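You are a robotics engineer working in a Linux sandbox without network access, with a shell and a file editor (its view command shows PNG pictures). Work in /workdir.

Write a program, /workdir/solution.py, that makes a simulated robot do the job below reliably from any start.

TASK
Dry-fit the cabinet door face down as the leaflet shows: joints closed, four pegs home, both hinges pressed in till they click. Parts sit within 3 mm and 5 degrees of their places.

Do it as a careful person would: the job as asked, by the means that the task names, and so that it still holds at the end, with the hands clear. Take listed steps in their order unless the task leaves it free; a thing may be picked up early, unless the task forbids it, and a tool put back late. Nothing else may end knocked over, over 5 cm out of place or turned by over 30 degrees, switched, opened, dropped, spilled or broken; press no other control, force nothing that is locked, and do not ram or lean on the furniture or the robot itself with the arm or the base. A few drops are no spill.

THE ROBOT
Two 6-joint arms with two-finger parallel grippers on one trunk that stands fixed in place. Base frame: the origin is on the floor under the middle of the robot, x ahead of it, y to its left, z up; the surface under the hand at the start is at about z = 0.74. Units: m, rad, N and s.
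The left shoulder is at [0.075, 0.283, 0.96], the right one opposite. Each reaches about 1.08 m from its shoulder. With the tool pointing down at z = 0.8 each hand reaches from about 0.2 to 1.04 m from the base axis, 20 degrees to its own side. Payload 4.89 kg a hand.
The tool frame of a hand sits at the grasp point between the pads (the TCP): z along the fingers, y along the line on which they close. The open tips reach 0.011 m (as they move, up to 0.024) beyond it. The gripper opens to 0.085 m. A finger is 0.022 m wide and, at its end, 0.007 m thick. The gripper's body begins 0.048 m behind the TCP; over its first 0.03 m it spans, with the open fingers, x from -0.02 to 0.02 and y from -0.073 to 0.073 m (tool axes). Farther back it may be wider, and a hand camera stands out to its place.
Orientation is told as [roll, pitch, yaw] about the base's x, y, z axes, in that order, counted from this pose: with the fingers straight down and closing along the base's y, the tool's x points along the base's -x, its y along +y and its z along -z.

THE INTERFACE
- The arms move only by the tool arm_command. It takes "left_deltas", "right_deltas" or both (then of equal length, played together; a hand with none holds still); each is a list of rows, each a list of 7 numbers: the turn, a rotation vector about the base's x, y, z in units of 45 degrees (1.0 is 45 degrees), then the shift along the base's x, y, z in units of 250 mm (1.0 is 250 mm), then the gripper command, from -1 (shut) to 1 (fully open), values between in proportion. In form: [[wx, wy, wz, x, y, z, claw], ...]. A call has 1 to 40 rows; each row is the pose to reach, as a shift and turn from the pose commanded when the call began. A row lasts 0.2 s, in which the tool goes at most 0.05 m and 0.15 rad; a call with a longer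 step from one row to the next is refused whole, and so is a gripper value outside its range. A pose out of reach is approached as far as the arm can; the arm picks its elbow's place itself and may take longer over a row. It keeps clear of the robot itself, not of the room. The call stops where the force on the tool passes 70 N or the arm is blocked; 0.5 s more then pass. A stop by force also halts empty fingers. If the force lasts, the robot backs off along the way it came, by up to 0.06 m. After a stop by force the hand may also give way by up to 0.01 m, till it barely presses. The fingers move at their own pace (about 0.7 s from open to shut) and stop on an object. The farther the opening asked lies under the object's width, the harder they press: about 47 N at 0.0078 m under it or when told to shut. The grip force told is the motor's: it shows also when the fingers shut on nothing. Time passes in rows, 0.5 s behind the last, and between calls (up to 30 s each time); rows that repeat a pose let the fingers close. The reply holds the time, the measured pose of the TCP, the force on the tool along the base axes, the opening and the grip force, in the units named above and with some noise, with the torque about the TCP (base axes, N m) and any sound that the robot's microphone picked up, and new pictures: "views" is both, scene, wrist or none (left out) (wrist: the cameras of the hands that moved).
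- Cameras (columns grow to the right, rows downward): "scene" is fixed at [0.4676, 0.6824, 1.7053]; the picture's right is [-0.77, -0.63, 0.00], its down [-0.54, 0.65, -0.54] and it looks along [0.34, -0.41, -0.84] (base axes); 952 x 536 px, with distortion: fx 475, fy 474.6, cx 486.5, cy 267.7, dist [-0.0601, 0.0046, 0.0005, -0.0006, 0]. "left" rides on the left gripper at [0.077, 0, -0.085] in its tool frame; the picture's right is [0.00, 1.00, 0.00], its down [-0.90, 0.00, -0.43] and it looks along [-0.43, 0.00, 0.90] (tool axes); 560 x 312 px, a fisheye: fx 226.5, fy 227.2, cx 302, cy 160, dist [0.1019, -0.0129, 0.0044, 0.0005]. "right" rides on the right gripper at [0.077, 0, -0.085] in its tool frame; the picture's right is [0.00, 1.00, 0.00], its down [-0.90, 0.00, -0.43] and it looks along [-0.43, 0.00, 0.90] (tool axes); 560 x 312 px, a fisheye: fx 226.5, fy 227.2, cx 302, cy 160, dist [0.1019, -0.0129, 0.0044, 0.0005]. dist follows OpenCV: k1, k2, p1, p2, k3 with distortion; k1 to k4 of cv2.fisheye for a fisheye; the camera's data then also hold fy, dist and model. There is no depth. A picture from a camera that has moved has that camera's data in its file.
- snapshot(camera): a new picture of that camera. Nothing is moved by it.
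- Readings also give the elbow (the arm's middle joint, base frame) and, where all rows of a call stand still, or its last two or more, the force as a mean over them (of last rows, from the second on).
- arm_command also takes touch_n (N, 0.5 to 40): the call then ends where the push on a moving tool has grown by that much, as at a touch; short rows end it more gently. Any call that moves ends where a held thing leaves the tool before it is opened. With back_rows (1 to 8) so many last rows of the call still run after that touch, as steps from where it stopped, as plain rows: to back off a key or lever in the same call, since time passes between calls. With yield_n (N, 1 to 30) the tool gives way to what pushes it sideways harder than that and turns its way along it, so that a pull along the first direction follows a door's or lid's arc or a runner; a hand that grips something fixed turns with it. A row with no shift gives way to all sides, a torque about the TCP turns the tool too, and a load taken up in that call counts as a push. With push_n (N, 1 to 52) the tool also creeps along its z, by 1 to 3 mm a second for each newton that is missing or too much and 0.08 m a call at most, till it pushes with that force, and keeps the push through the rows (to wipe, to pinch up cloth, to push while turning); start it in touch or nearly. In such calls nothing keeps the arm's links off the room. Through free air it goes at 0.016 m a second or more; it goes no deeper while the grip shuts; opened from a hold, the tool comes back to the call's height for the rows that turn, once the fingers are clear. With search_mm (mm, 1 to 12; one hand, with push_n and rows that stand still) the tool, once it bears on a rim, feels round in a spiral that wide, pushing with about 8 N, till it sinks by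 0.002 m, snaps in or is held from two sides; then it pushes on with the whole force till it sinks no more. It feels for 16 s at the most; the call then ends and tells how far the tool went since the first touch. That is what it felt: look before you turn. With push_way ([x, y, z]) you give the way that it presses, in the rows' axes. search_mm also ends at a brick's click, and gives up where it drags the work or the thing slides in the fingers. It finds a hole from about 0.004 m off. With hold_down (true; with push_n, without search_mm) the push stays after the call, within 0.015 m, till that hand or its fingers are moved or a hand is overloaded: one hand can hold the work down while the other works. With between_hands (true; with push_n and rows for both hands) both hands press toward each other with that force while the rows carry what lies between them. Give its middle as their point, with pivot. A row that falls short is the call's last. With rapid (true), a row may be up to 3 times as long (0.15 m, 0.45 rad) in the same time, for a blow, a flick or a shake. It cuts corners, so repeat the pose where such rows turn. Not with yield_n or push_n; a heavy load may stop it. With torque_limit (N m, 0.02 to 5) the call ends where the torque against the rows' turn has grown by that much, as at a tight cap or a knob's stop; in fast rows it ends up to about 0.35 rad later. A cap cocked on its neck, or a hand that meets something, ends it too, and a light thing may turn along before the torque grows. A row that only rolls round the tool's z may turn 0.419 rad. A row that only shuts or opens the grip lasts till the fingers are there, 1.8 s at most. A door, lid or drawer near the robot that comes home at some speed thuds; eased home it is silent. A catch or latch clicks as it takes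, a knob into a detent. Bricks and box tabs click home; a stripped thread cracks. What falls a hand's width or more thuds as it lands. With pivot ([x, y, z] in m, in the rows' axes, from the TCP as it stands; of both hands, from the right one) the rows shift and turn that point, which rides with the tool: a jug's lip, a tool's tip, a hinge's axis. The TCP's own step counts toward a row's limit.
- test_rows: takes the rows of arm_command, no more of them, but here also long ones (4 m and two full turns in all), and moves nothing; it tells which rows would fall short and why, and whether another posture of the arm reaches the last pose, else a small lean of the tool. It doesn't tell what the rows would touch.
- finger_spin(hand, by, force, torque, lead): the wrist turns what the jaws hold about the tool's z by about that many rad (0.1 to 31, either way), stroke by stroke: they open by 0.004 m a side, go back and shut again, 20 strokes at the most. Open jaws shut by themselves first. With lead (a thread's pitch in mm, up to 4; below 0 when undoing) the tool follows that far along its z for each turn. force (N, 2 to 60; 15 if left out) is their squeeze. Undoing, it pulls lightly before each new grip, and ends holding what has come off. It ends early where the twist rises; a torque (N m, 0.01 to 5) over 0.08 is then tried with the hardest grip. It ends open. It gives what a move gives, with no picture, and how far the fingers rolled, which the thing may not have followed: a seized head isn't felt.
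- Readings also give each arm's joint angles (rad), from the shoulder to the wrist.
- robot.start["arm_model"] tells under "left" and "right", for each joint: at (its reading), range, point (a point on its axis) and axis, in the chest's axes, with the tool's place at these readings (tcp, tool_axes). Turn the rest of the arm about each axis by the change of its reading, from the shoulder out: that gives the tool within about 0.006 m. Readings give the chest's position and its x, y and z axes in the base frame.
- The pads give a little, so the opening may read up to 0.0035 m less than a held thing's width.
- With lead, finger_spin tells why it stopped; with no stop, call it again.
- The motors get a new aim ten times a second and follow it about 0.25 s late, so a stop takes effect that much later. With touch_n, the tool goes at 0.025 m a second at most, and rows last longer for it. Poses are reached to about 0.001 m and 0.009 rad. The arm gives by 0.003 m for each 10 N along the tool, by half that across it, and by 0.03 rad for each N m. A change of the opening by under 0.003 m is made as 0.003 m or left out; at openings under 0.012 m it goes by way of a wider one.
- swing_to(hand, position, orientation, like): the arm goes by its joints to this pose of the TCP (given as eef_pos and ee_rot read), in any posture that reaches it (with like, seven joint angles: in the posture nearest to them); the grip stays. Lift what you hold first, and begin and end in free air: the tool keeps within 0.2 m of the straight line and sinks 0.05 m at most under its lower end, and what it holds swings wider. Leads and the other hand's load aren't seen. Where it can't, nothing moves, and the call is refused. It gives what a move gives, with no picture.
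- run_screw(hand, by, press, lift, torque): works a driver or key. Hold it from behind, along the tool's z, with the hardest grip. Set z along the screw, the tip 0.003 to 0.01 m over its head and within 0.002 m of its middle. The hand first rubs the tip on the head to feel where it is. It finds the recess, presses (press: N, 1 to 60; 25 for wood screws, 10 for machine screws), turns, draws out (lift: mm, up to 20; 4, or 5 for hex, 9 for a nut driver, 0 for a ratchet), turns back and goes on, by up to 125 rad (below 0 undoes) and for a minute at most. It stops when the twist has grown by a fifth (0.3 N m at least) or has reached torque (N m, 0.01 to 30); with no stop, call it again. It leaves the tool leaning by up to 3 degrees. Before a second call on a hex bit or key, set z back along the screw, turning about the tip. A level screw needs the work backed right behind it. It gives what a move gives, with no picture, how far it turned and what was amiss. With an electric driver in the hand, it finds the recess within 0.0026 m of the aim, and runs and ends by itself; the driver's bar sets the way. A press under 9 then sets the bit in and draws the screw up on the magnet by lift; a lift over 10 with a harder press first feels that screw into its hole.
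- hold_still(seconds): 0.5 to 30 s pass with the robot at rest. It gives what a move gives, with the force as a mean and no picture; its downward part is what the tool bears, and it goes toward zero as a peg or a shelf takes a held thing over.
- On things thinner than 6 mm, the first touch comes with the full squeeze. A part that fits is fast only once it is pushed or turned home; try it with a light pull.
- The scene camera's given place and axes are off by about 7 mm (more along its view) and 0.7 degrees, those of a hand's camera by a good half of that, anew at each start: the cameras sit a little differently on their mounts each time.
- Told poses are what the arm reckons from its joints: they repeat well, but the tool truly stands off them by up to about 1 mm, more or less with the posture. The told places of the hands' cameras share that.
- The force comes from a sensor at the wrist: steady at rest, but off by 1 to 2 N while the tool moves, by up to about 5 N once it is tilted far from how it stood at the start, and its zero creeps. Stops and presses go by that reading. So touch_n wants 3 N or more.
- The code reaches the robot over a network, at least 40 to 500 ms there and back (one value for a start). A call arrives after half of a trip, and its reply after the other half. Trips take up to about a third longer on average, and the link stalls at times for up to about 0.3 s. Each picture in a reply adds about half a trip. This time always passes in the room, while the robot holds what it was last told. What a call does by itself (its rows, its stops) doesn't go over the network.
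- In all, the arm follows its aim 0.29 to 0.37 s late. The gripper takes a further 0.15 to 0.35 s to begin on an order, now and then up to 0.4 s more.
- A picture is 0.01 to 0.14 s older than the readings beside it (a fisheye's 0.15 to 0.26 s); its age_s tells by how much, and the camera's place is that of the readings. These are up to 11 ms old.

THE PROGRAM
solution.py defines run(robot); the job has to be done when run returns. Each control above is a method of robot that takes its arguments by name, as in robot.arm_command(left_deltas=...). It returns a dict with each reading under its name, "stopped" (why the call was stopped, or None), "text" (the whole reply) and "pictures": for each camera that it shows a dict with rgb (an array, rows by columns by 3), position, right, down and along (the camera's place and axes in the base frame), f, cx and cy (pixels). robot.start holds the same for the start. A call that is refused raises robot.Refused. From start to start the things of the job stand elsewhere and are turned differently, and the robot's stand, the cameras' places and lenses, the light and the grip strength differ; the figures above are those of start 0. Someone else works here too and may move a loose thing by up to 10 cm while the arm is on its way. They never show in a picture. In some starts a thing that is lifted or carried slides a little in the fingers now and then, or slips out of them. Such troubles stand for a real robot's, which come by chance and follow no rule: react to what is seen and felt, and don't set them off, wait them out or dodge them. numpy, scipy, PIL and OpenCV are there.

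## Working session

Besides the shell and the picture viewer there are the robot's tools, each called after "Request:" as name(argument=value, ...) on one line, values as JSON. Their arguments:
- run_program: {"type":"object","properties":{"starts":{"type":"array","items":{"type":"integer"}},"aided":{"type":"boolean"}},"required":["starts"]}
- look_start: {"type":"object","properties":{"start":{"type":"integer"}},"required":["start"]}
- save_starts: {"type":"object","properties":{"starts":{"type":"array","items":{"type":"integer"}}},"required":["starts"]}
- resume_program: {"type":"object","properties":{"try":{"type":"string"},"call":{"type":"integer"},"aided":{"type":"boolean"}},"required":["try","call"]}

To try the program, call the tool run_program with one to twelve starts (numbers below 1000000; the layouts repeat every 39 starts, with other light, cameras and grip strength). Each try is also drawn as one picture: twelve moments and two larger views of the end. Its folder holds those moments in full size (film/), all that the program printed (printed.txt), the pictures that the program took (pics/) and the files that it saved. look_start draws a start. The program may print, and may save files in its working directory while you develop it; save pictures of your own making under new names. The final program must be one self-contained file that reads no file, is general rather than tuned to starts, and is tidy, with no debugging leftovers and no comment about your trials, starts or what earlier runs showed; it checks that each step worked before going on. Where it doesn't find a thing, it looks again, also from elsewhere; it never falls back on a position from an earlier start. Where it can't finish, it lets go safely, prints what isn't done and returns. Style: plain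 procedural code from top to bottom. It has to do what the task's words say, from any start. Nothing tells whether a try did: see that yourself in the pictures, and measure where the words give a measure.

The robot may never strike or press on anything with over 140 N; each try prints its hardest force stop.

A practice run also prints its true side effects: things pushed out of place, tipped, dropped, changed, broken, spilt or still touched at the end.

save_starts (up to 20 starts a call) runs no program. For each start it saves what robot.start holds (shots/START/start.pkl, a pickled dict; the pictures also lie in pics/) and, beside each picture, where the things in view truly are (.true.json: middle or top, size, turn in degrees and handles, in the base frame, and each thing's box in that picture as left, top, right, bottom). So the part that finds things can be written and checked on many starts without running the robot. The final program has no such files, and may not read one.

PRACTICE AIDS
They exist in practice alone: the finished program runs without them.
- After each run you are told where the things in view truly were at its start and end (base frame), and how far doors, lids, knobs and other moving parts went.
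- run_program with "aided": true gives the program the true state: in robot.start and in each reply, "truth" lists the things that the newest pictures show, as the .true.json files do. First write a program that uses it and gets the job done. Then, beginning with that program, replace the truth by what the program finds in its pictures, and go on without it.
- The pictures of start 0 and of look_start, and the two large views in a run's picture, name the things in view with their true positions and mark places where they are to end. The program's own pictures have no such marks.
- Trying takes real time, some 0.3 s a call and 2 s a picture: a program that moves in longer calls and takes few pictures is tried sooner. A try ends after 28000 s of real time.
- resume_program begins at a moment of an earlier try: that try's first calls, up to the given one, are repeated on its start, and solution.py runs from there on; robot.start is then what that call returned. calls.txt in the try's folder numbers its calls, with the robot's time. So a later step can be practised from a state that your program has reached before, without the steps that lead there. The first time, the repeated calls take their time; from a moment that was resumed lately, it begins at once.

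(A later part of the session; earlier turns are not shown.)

View /tmp/m0.png

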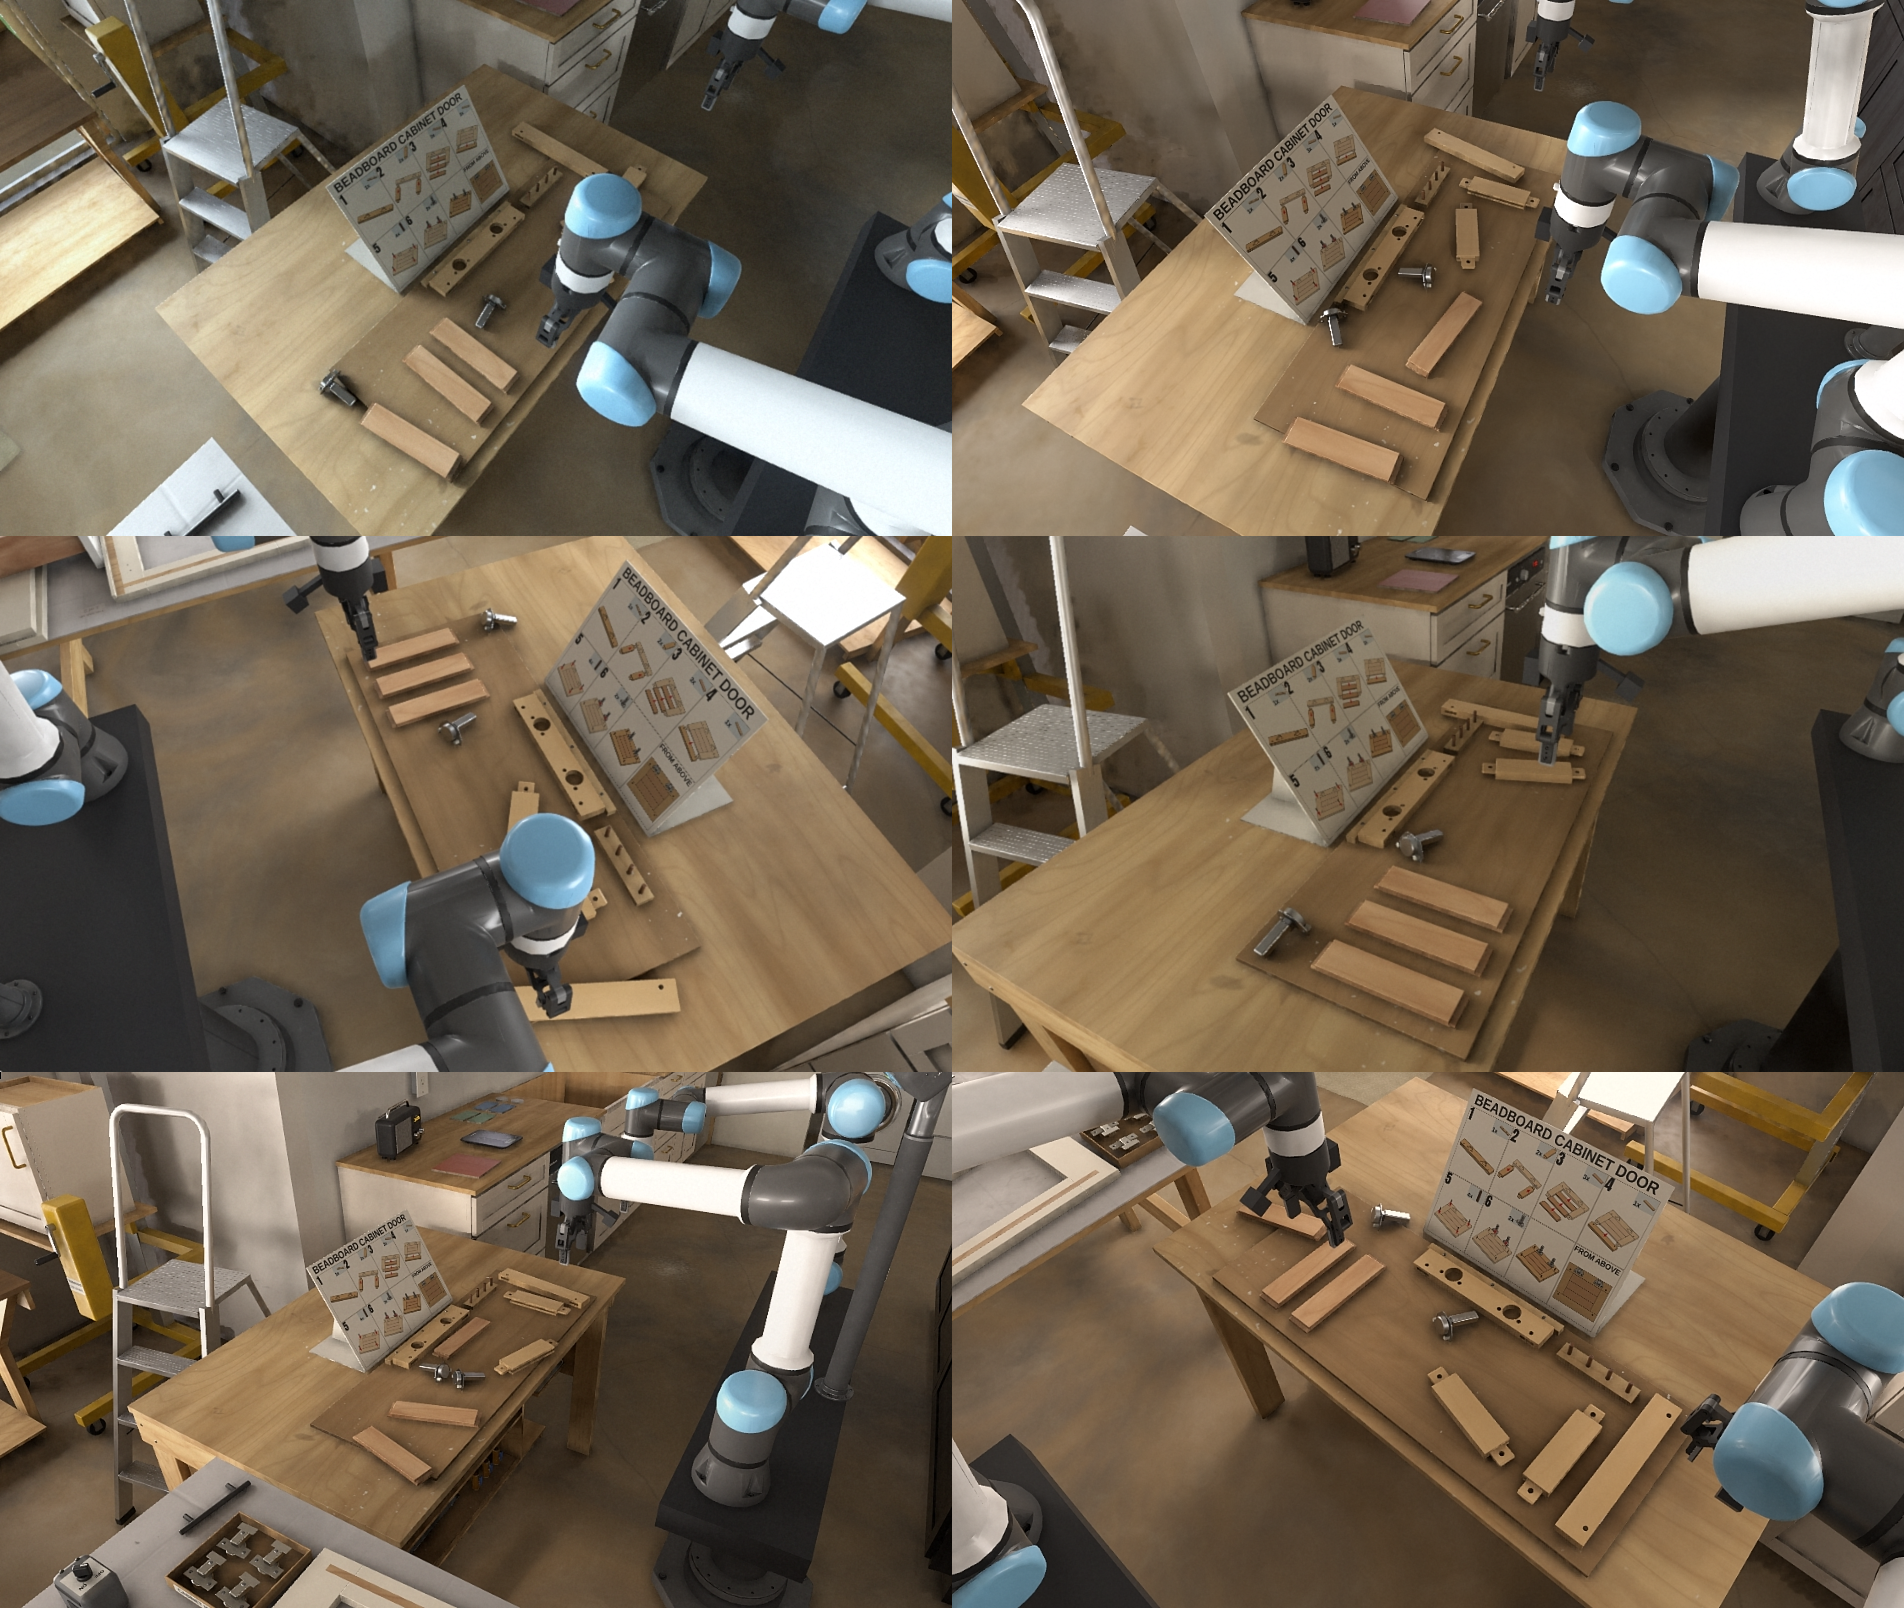

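```bash
mkdir -p /workdir/dev; cd /workdir; cat > dev/plot_layouts.py <<'E'
import json,cv2,numpy as np
tiles=[]
for s in range(39):
    seen={}
    for c in ['scene','left','right']:
        d=json.load(open(f'shots/{s}/pics/000_{c}.true.json'))
        for t in d['things']:
            seen[(t['name'],tuple(t['centre']))]=t
    b=[t for t in seen.values() if t['name']=='door parts board'][0]['centre']
    im=np.full((280,500,3),255,np.uint8)
    def P(x,y): return (int(250-(y-b[1])*400),int(150-(x-b[0])*400))
    def rect(c,sz,yaw,col):
        a=np.radians(yaw);u=np.array([np.cos(a),np.sin(a)]);v=np.array([-u[1],u[0]])
        pts=[P(*(np.array(c[:2])+i*u*sz[0]/2+j*v*sz[1]/2)) for i,j in((1,1),(1,-1),(-1,-1),(-1,1))]
        cv2.polylines(im,[np.array(pts)],True,col,1)
    rect([b[0]+.125,b[1]],[.3,.05],90,(0,0,0))
    rect([b[0]+.29,b[1]],[.42,.193],90,(150,150,150))
    for t in seen.values():
        n=t['name']
        if 'leaflet' in n: continue
        col={'plain stile':(255,0,0),'grooved rail':(0,150,0),'beadboard plank':(0,0,255),'cup hinge':(255,0,255)}.get(n,(0,0,0))
        sz=t['size']
        if n=='cup hinge': sz=[.062,.078]
        rect(t['centre'],sz,t['yaw'],col)
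        a=np.radians(t['yaw'])
        if 'peg' not in n and 'door' not in n:
            cv2.line(im,P(*t['centre'][:2]),P(t['centre'][0]+.04*np.cos(a),t['centre'][1]+.04*np.sin(a)),col,1)
            if t['tilt']: cv2.putText(im,str(t['tilt']),P(*t['centre'][:2]),0,.4,(0,0,0))
    cv2.putText(im,f'{s} {b[0]} {b[1]}',(5,15),0,.5,(0,0,0))
    tiles.append(im)
tiles.append(tiles[0]*0)
for k in range(2):
    T=tiles[k*20:k*20+20]
    cv2.imwrite(f'/tmp/lay{k}.png',np.vstack([np.hstack(T[i:i+4]) for i in range(0,20,4)]))
E
python3 dev/plot_layouts.py
```

```text
(no output)
```

View /tmp/lay0.png

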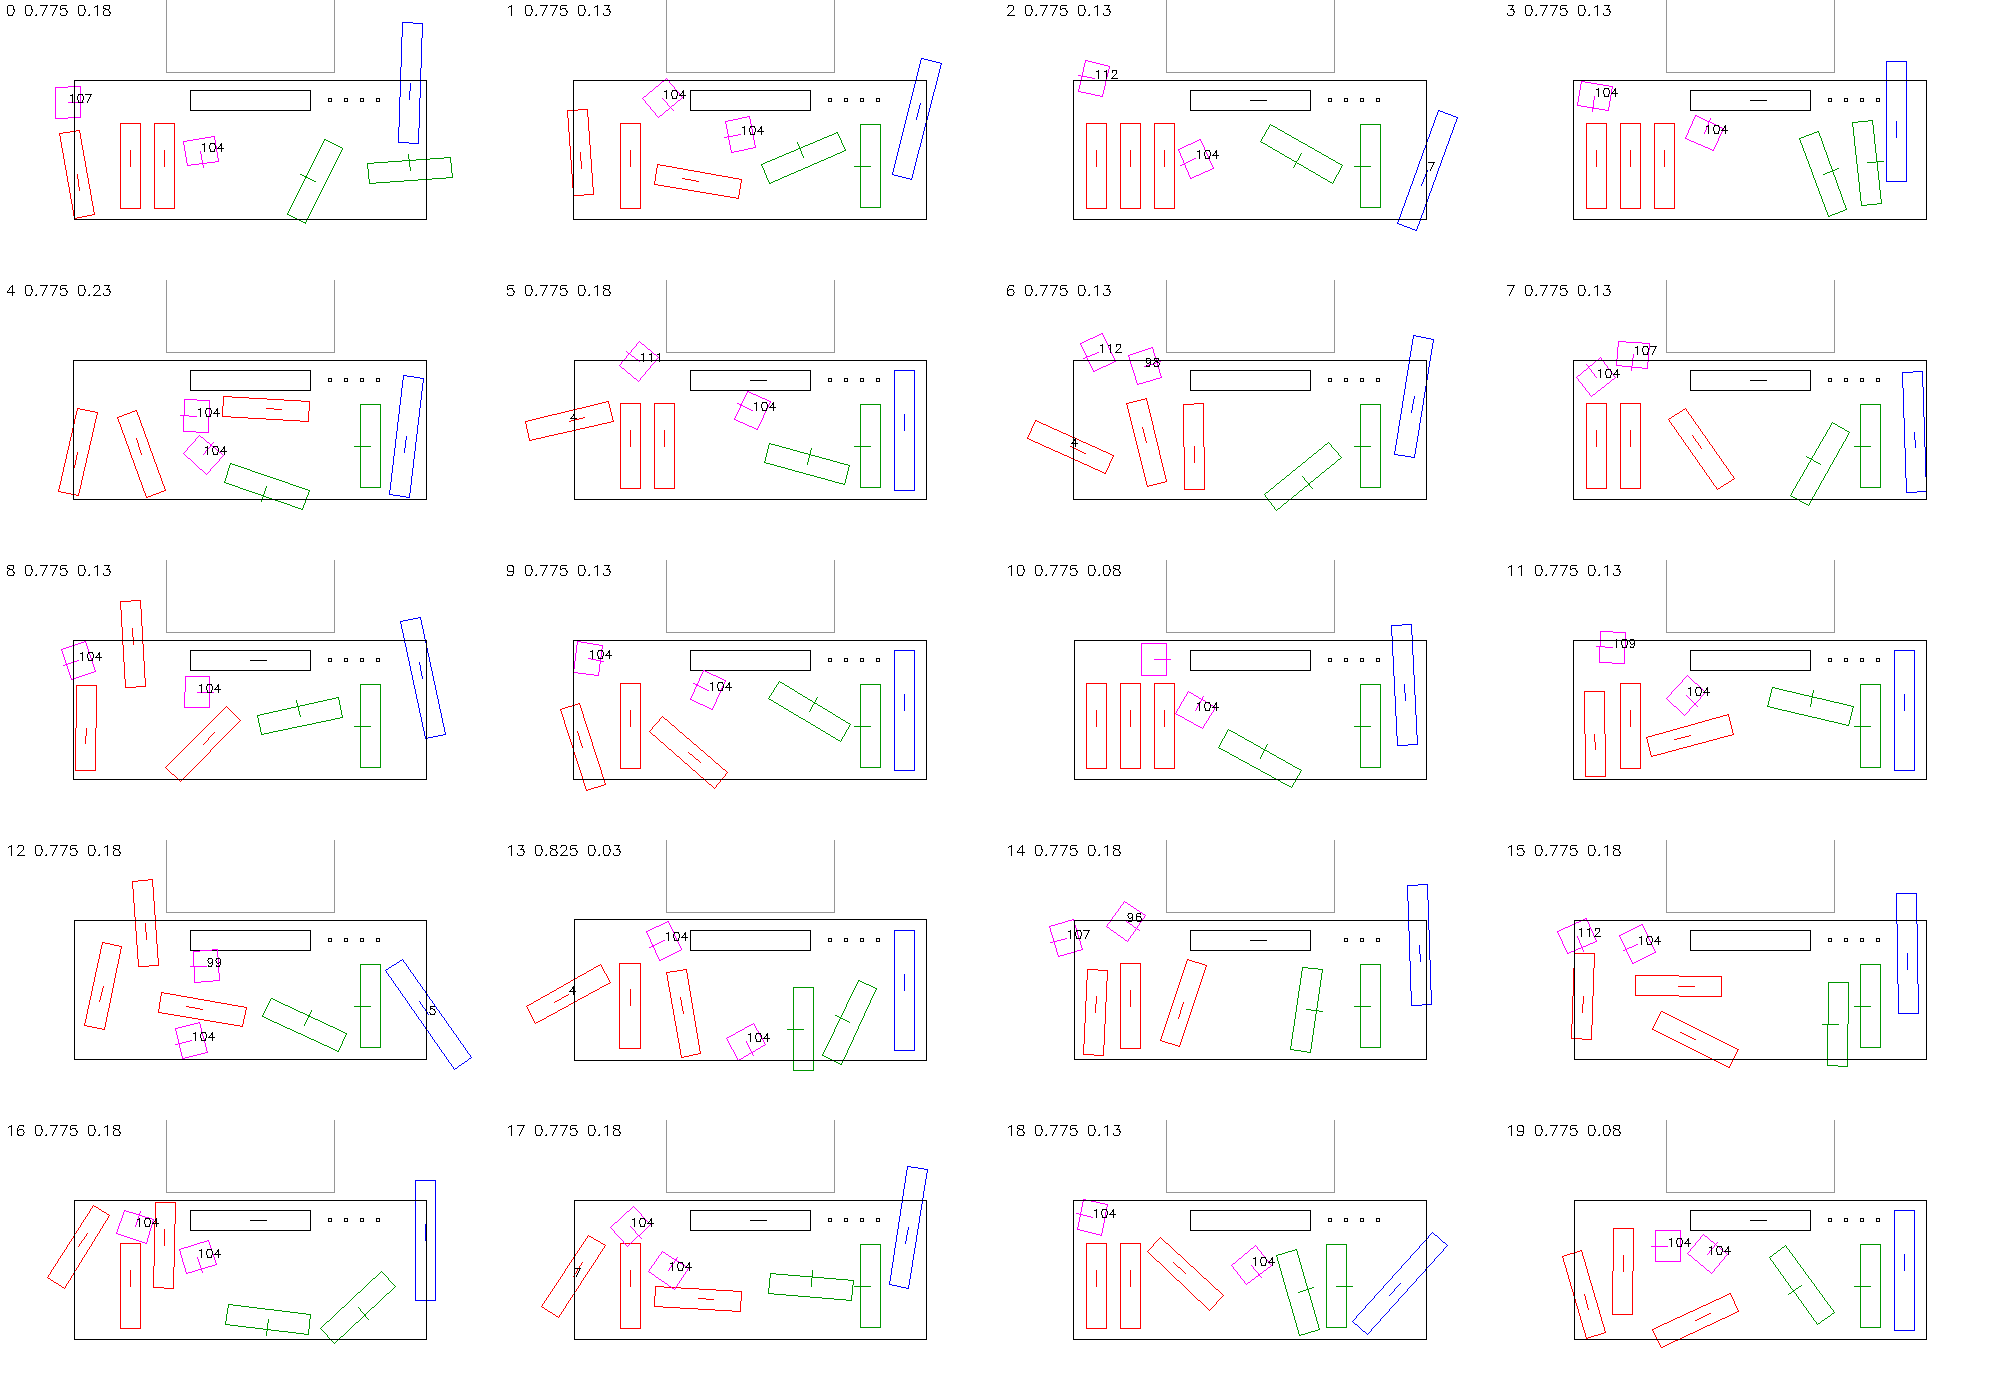

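View /tmp/lay1.png

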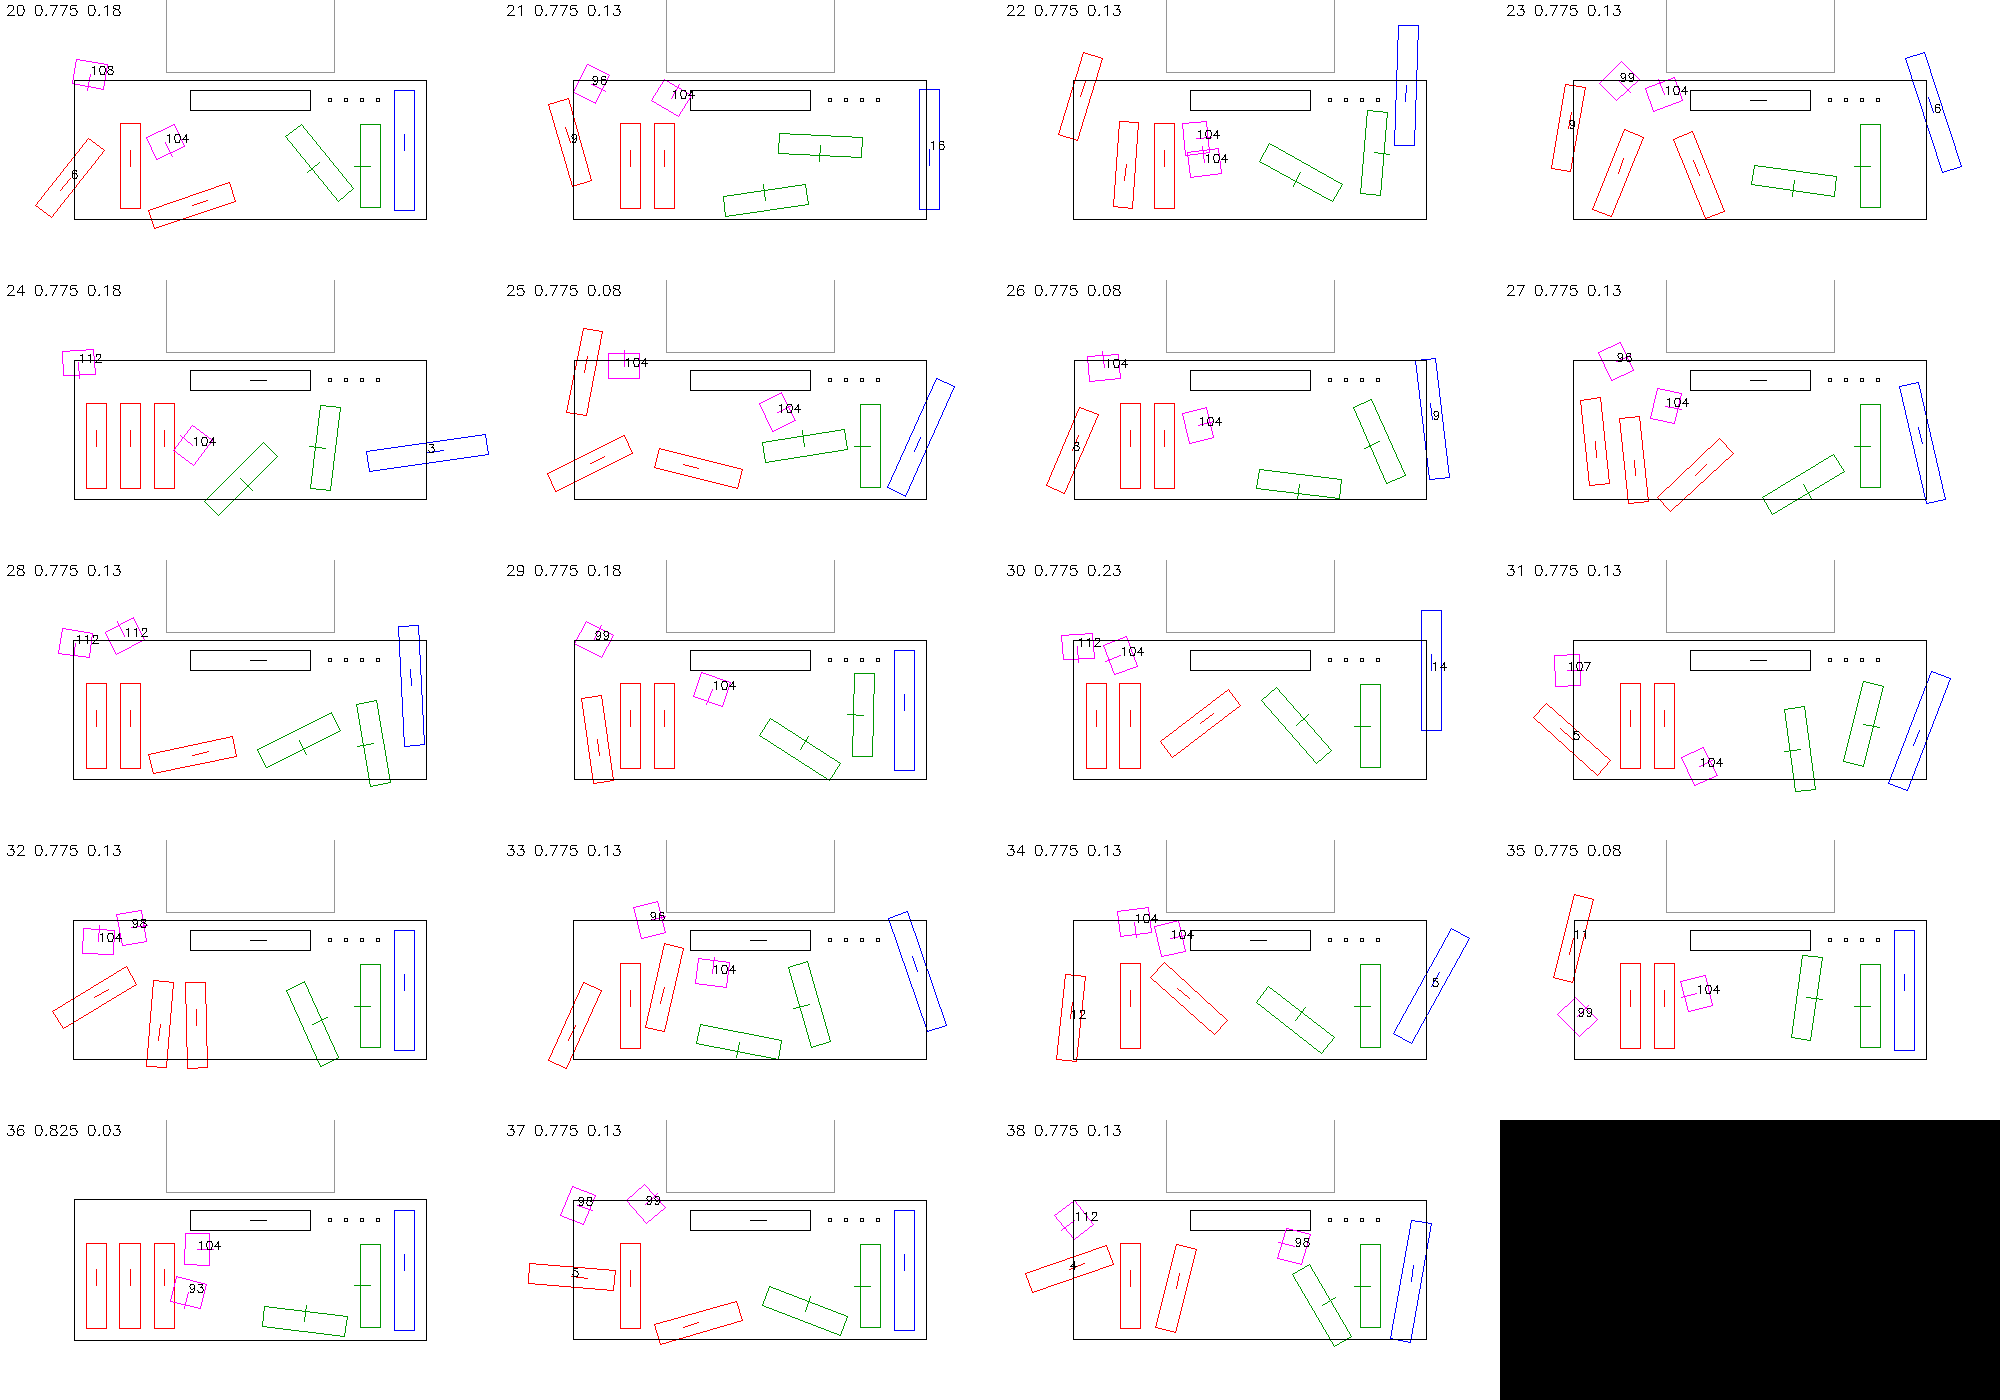

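```bash
cd /workdir; cat > dev/explib.py <<'E'
import numpy as np, cv2, pickle, time
from scipy.spatial.transform import Rotation as Rot
R0=np.diag([-1.,1.,-1.])
S={}
def rot(yaw=0,pitch=0,roll=0):
    return Rot.from_euler('xyz',[roll,pitch,yaw],degrees=True).as_matrix()@R0
def take(r):
    S['last']=r
    for h in('left','right'):
        if h+'_eef_pos' in r:
            S[h+'p']=np.array(r[h+'_eef_pos']);S[h+'R']=Rot.from_euler('xyz',r[h+'_ee_rot']).as_matrix()@R0
    return r
def init(robot):
    S['robot']=robot;take(robot.start);S['leftg']=S['rightg']=1.;S['n']=0
def go(h,p=None,R=None,w=None,step=.045,hold=0,**k):
    p0,Ra=S[h+'p'],S[h+'R']
    p=p0 if p is None else np.array(p,float);R=Ra if R is None else R
    if w is not None:S[h+'g']=float(np.clip(w/.085*2-1,-1,1))
    rv=Rot.from_matrix(R@Ra.T).as_rotvec();d=p-p0
    n=int(max(1,np.ceil(np.linalg.norm(d)/step),np.ceil(np.linalg.norm(rv)/.14)))
    rows=[list(rv*t/(np.pi/4))+list(d*t/.25)+[S[h+'g']] for t in [(i+1)/n for i in range(n)]+[1]*hold]
    return take(S['robot'].arm_command(**{h+'_deltas':rows},**k))
def snap(c,name):
    r=S['robot'].snapshot(camera=c)
    p=r['pictures'][c]
    pickle.dump(dict(pic=p,truth=r.get('truth'),rd={k:v for k,v in S['last'].items() if k not in('pictures','arm_model')}),open(name+'.pkl','wb'))
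    return p
def show(tag,h):
    r=S['last'];print(tag,r['clock'],r['stopped'],r[h+'_eef_pos'],r[h+'_ee_rot'],'F',r[h+'_contact_force'],'T',r[h+'_torque'],'w',r[h+'_width'],r[h+'_finger_force'])
def camto(h,target,dist,R):
    along=R@np.array([-.43,0,.9]);along/=np.linalg.norm(along)
    c=np.array(target)-along*dist
    return go(h,c-R@np.array([.077,0,-.085]),R,hold=2)
E
cat dev/explib.py > solution.py; cat >> solution.py <<'E'
def run(robot):
    init(robot)
    y0=.13
    go('right',[.55,-.45,1.1])
    for i,(y,z) in enumerate([(.13,.93),(0,.93),(-.13,.93),(-.13,.83),(0,.83),(.13,.83)]):
        x=.9685+(z-.74)*.42
        camto('left',[x,y0+y,z],.165,rot(0,-25))
        show('leaf','left');print(S['last']['text']) if i==0 else 0
        snap('left',f'leaf{i}')
    go('left',[.75,.13,1.0],rot(0,0))
    # hinge stile
    for i,y in enumerate([.11,0,-.11]):
        go('left',[.87,y0+y,.81],rot(0,0),hold=2);show('st','left')
        snap('left',f'stile{i}')
    for i,y in enumerate([-.11,.11]):
        go('left',[.84,y0+y,.80],rot(0,-30),hold=2);show('st','left')
        snap('left',f'stileb{i}')
    go('left',[.8,.266,.9],rot(0,0))
    for i,yaw in enumerate([-90,-45,0,45,90,135]):
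        go('left',[.753,.266,.815],rot(yaw,0),hold=2);show('h','left')
        snap('left',f'hinge{i}')
    go('left',[.7,.43,.9],rot(0,0))
    go('left',[.66,.43,.79],rot(0,0),hold=2);snap('left','plank0')
    go('left',[.66,.43,.79],rot(0,-35),hold=2);snap('left','plank1')
    go('left',[.8,.38,.79],rot(90,-25),hold=2);snap('left','plank2')
    go('left',[.6,.45,1.1],rot(0,0),hold=2)
    go('right',[.7,-.17,.9])
    go('right',[.66,-.17,.8],rot(0,0),hold=2);snap('right','rail0')
    go('right',[.66,-.17,.8],rot(0,-35),hold=2);snap('right','rail1')
    go('right',[.735,-.17,.8],rot(90,-25),hold=2);snap('right','rail2')
    go('right',[.735,-.17,.8],rot(0,0),hold=2)
    go('right',[.735,-.17,.8],rot(-90,-25),hold=2);snap('right','rail3')
    go('right',[.72,-.31,.8],rot(-90,-25),hold=2);snap('right','ps0')
    go('right',[.72,-.31,.8],rot(0,0),hold=2)
    go('right',[.72,-.31,.8],rot(70,-25),hold=2);snap('right','ps1')
    go('right',[.88,-.13,.83],rot(0,0),hold=2);snap('right','peg0')
    go('right',[.6,-.4,1.1],rot(0,0),hold=2);snap('scene','scene')
E
```

```text
(no output)
```

Request:
run_program(starts=[2], aided=true)

```text
start 2: the program ran to its end; ended at 92 s after 64 calls; force stops 0; side effects: none; picture: runs/003_start2/film.png
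truly, at the start (base frame, m): plain stile middle [0.724, -0.313, 0.758], turned 160.0 degrees; grooved rail middle [0.766, 0.001, 0.758], turned 150.0 degrees; grooved rail middle [0.735, -0.17, 0.758], turned 90.0 degrees; beadboard plank middle [0.735, 0.345, 0.755], turned 0.0 degrees; beadboard plank middle [0.735, 0.43, 0.755], turned 0.0 degrees; beadboard plank middle [0.735, 0.515, 0.755], turned 0.0 degrees; walnut peg middle [0.9, -0.07, 0.769], turned -90.0 degrees; walnut peg middle [0.9, -0.11, 0.769], turned -90.0 degrees; walnut peg middle [0.9, -0.15, 0.769], turned -90.0 degrees; walnut peg middle [0.9, -0.19, 0.769], turned -90.0 degrees; cup hinge middle [0.753, 0.266, 0.761], turned 113.0 degrees; cup hinge middle [0.953, 0.52, 0.757], turned 78.0 degrees; door parts board middle [0.775, 0.13, 0.751], turned -90.0 degrees; hinge stile middle [0.9, 0.13, 0.758], turned -90.0 degrees
truly, at the end (base frame, m): plain stile middle [0.724, -0.313, 0.758], turned 160.0 degrees; grooved rail middle [0.766, 0.001, 0.758], turned 150.0 degrees; grooved rail middle [0.735, -0.17, 0.758], turned 90.0 degrees; beadboard plank middle [0.735, 0.345, 0.755], turned 0.0 degrees; beadboard plank middle [0.735, 0.43, 0.755], turned 0.0 degrees; beadboard plank middle [0.735, 0.515, 0.755], turned 0.0 degrees; walnut peg middle [0.9, -0.07, 0.769], turned -90.0 degrees; walnut peg middle [0.9, -0.11, 0.769], turned -90.0 degrees; walnut peg middle [0.9, -0.15, 0.769], turned -90.0 degrees; walnut peg middle [0.9, -0.19, 0.769], turned -90.0 degrees; cup hinge middle [0.753, 0.266, 0.761], turned 113.0 degrees; cup hinge middle [0.953, 0.52, 0.757], turned 78.0 degrees
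orque: [-0.16, -0.09, -0.08]
left_width: 0.0853
left_finger_force: 0.1
left_joint angles: [0.03, 1.154, 0.0, 0.325, 1.911, 1.583, 0.028]
left_elbow: [0.4481, 0.401, 1.1321]
right_eef_pos: [0.5501, -0.4495, 1.1]
right_ee_rot: [0.0, 0.0, -0.002]
right_contact_force: [0.2, 0.6, -0.5]
right_mean force: [-0.07, 0.84, -0.15]
right_torque: [-0.09, 0.0, 0.01]
right_width: 0.0853
right_finger_force: 0.1
right_joint angles: [-0.337, -0.04, 0.0, 1.719, 1.679, 1.571, -0.335]
right_elbow: [0.0461, -0.408, 1.3849]
left joints allow a turn about the tool's z of: [2.967, -2.967]
chest position: [0.0, -0.0, 0.9599]
chest axes: [[1.0, 0.0, 0.0], [0.0, 1.0, 0.0], [0.0, 0.0, 1.0]]
leaf 6.8 None [1.0253, 0.194, 0.9902] [0.002, -0.443, 0.0] F [-0.7, 0.4, 0.2] T [-0.06, -0.07, -0.03] w 0.0853 0.1
leaf 7.8 None [1.0236, 0.1845, 0.9898] [0.002, -0.445, 0.0] F [-0.9, 1.4, 0.6] T [-0.18, -0.06, -0.1] w 0.0853 0.0
leaf 9.5 None [0.9941, 0.0564, 0.9202] [0.0, -0.445, -0.002] F [-0.9, 0.1, 0.2] T [-0.01, -0.09, -0.03] w 0.0853 0.1
leaf 11.3 None [0.985, 0.1307, 0.8897] [-0.007, -0.435, 0.002] F [-0.5, 0.5, -0.4] T [-0.06, -0.09, -0.03] w 0.0853 0.0
leaf 13.1 None [0.9845, 0.2595, 0.8911] [-0.005, -0.436, 0.002] F [-0.9, 0.1, 0.8] T [-0.02, -0.06, -0.03] w 0.0853 0.0
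st 17.7 None [0.8703, 0.2408, 0.8094] [0.002, 0.002, 0.0] F [0.1, 0.2, -0.4] T [-0.06, 0.02, 0.02] w 0.0853 0.2
st 19.6 None [0.8698, 0.1292, 0.8102] [0.002, 0.002, -0.002] F [0.2, 0.2, -0.3] T [-0.05, 0.07, 0.0] w 0.0853 0.0
st 21.4 None [0.8694, 0.0201, 0.8095] [-0.007, -0.003, 0.0] F [0.3, 0.1, -0.6] T [-0.03, 0.04, 0.0] w 0.0853 0.0
st 23.5 None [0.8407, 0.0198, 0.8005] [0.0, -0.525, 0.002] F [-0.3, 0.6, 0.7] T [-0.06, 0.04, -0.07] w 0.0853 0.1
st 25.8 None [0.8398, 0.2405, 0.7998] [0.0, -0.524, 0.002] F [-0.5, 0.8, 0.1] T [-0.11, -0.06, -0.09] w 0.0853 0.0
h 31.0 None [0.7534, 0.2655, 0.8153] [0.0, 0.007, -1.573] F [0.6, 0.5, 0.5] T [-0.07, 0.1, 0.01] w 0.0853 0.1
h 33.5 None [0.7533, 0.2656, 0.8151] [-0.003, 0.0, -0.787] F [0.3, -0.3, 0.4] T [0.02, 0.02, 0.01] w 0.0853 0.0
h 36.0 None [0.7529, 0.2664, 0.8148] [-0.003, 0.0, -0.002] F [0.7, -0.8, 0.5] T [0.1, 0.1, 0.01] w 0.0853 0.0
h 38.6 None [0.7529, 0.2663, 0.8149] [0.002, -0.004, 0.785] F [0.4, -0.5, 0.0] T [0.07, 0.06, 0.0] w 0.0853 0.0
h 41.0 None [0.7525, 0.2661, 0.8151] [0.002, -0.004, 1.576] F [0.3, -0.4, -1.1] T [0.03, 0.02, 0.01] w 0.0853 0.1
h 43.5 None [0.7534, 0.2656, 0.8151] [-0.002, 0.003, 2.356] F [-0.3, -0.3, -0.2] T [0.01, -0.04, -0.01] w 0.0853 0.1
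```

```bash
cd /workdir; ls runs/003_start2 runs/003_start2/pics | head -120; head -30 runs/003_start2/printed.txt; cat > dev/mont.py <<'E'
import sys,pickle,cv2,numpy as np
out,sc,nc=sys.argv[1],float(sys.argv[2]),int(sys.argv[3])
ims=[]
for f in sys.argv[4:]:
    im=pickle.load(open(f,'rb'))['pic']['rgb'][:,:,::-1] if f.endswith('pkl') else cv2.imread(f)
    im=cv2.resize(im,None,fx=sc,fy=sc,interpolation=cv2.INTER_CUBIC)
    cv2.putText(im,f.split('/')[-1],(5,15),0,.5,(0,255,255))
    ims.append(im)
H=max(i.shape[0] for i in ims);W=max(i.shape[1] for i in ims)
ims=[np.pad(i,((0,H-i.shape[0]),(0,W-i.shape[1]),(0,0))) for i in ims]
while len(ims)%nc: ims.append(ims[0]*0)
cv2.imwrite(out,np.vstack([np.hstack(ims[i:i+nc]) for i in range(0,len(ims),nc)]))
E
python3 - <<'E'
import pickle,cv2,numpy as np
ims=[cv2.resize(pickle.load(open(f'/workdir/runs/003_start2/leaf{i}.pkl','rb'))['pic']['rgb'][::-1,::-1,::-1],None,fx=1.75,fy=1.75,interpolation=cv2.INTER_CUBIC) for i in range(6)]
cv2.imwrite('/tmp/a.png',np.vstack([np.hstack(ims[i:i+2]) for i in (0,2,4)]))
E
```

```text
runs/003_start2:
calls.txt
film
film.png
hinge0.pkl
hinge1.pkl
hinge2.pkl
hinge3.pkl
hinge4.pkl
hinge5.pkl
leaf0.pkl
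leaf1.pkl
leaf2.pkl
leaf3.pkl
leaf4.pkl
leaf5.pkl
peg0.pkl
pics
plank0.pkl
plank1.pkl
plank2.pkl
printed.txt
ps0.pkl
ps1.pkl
rail0.pkl
rail1.pkl
rail2.pkl
rail3.pkl
scene.pkl
solution.py
stile0.pkl
stile1.pkl
stile2.pkl
stileb0.pkl
stileb1.pkl

runs/003_start2/pics:
000_left.json
000_left.png
000_right.json
000_right.png
000_scene.json
000_scene.png
003_left.json
003_left.png
006_left.json
006_left.png
008_left.json
008_left.png
010_left.json
010_left.png
012_left.json
012_left.png
015_left.json
015_left.png
018_left.json
018_left.png
021_left.json
021_left.png
023_left.json
023_left.png
025_left.json
025_left.png
028_left.json
028_left.png
032_left.json
032_left.png
034_left.json
034_left.png
036_left.json
036_left.png
039_left.json
039_left.png
042_left.json
042_left.png
044_left.json
044_left.png
048_left.json
048_left.png
050_left.json
050_left.png
053_left.json
053_left.png
058_right.json
058_right.png
060_right.json
060_right.png
063_right.json
063_right.png
067_right.json
067_right.png
069_right.json
069_right.png
073_right.json
073_right.png
076_right.json
076_right.png
078_scene.json
078_scene.png
leaf 4.9 None [1.027, 0.2599, 0.9903] [0.0, -0.433, 0.002] F [-0.7, 1.2, -0.3] T [-0.16, -0.09, -0.08] w 0.0853 0.1
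clock: 4.9
left_eef_pos: [1.027, 0.2599, 0.9903]
left_ee_rot: [0.0, -0.433, 0.002]
left_contact_force: [-0.7, 1.2, -0.3]
left_mean force: [-0.18, 0.76, 0.67]
left_torque: [-0.16, -0.09, -0.08]
left_width: 0.0853
left_finger_force: 0.1
left_joint angles: [0.03, 1.154, 0.0, 0.325, 1.911, 1.583, 0.028]
left_elbow: [0.4481, 0.401, 1.1321]
right_eef_pos: [0.5501, -0.4495, 1.1]
right_ee_rot: [0.0, 0.0, -0.002]
right_contact_force: [0.2, 0.6, -0.5]
right_mean force: [-0.07, 0.84, -0.15]
right_torque: [-0.09, 0.0, 0.01]
right_width: 0.0853
right_finger_force: 0.1
right_joint angles: [-0.337, -0.04, 0.0, 1.719, 1.679, 1.571, -0.335]
right_elbow: [0.0461, -0.408, 1.3849]
left joints allow a turn about the tool's z of: [2.967, -2.967]
chest position: [0.0, -0.0, 0.9599]
chest axes: [[1.0, 0.0, 0.0], [0.0, 1.0, 0.0], [0.0, 0.0, 1.0]]
leaf 6.8 None [1.0253, 0.194, 0.9902] [0.002, -0.443, 0.0] F [-0.7, 0.4, 0.2] T [-0.06, -0.07, -0.03] w 0.0853 0.1
leaf 7.8 None [1.0236, 0.1845, 0.9898] [0.002, -0.445, 0.0] F [-0.9, 1.4, 0.6] T [-0.18, -0.06, -0.1] w 0.0853 0.0
leaf 9.5 None [0.9941, 0.0564, 0.9202] [0.0, -0.445, -0.002] F [-0.9, 0.1, 0.2] T [-0.01, -0.09, -0.03] w 0.0853 0.1
leaf 11.3 None [0.985, 0.1307, 0.8897] [-0.007, -0.435, 0.002] F [-0.5, 0.5, -0.4] T [-0.06, -0.09, -0.03] w 0.0853 0.0
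leaf 13.1 None [0.9845, 0.2595, 0.8911] [-0.005, -0.436, 0.002] F [-0.9, 0.1, 0.8] T [-0.02, -0.06, -0.03] w 0.0853 0.0
st 17.7 None [0.8703, 0.2408, 0.8094] [0.002, 0.002, 0.0] F [0.1, 0.2, -0.4] T [-0.06, 0.02, 0.02] w 0.0853 0.2
st 19.6 None [0.8698, 0.1292, 0.8102] [0.002, 0.002, -0.002] F [0.2, 0.2, -0.3] T [-0.05, 0.07, 0.0] w 0.0853 0.0
```

View /tmp/a.png

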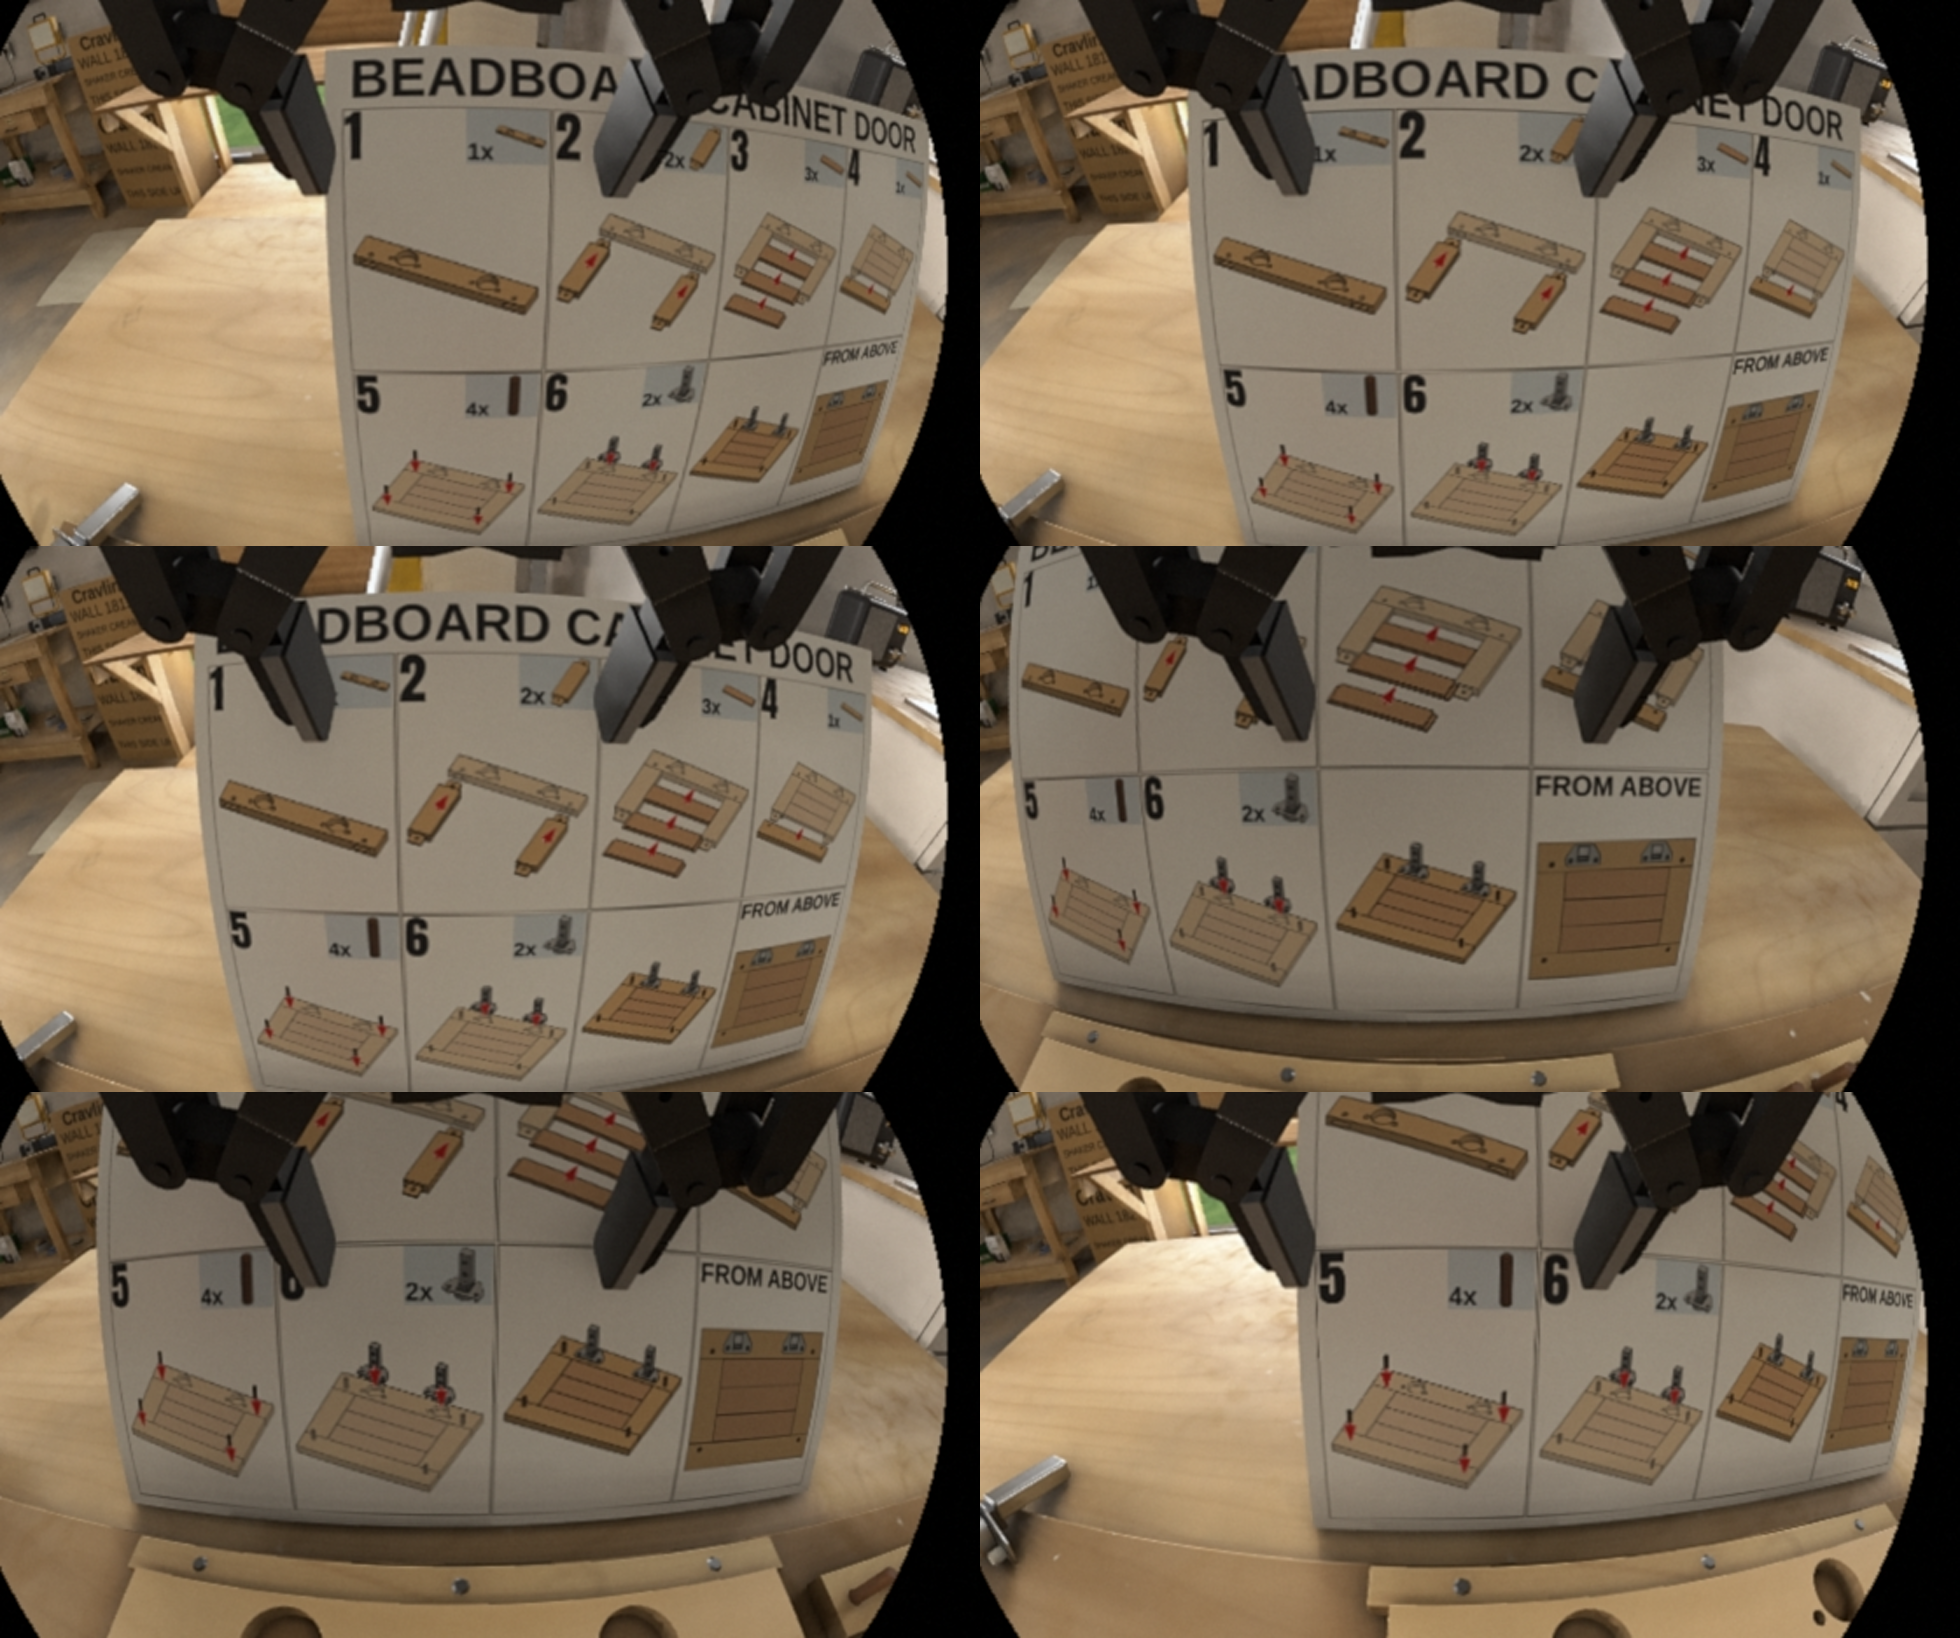

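```bash
cd /workdir/runs/003_start2; python3 ../../dev/mont.py /tmp/a.png 1.75 2 stile0.pkl stile1.pkl stile2.pkl stileb0.pkl stileb1.pkl peg0.pkl;  python3 ../../dev/mont.py /tmp/b.png 1.75 2 hinge?.pkl; python3 ../../dev/mont.py /tmp/c.png 1.75 2 plank?.pkl rail?.pkl ps0.pkl
```

```text
(no output)
```

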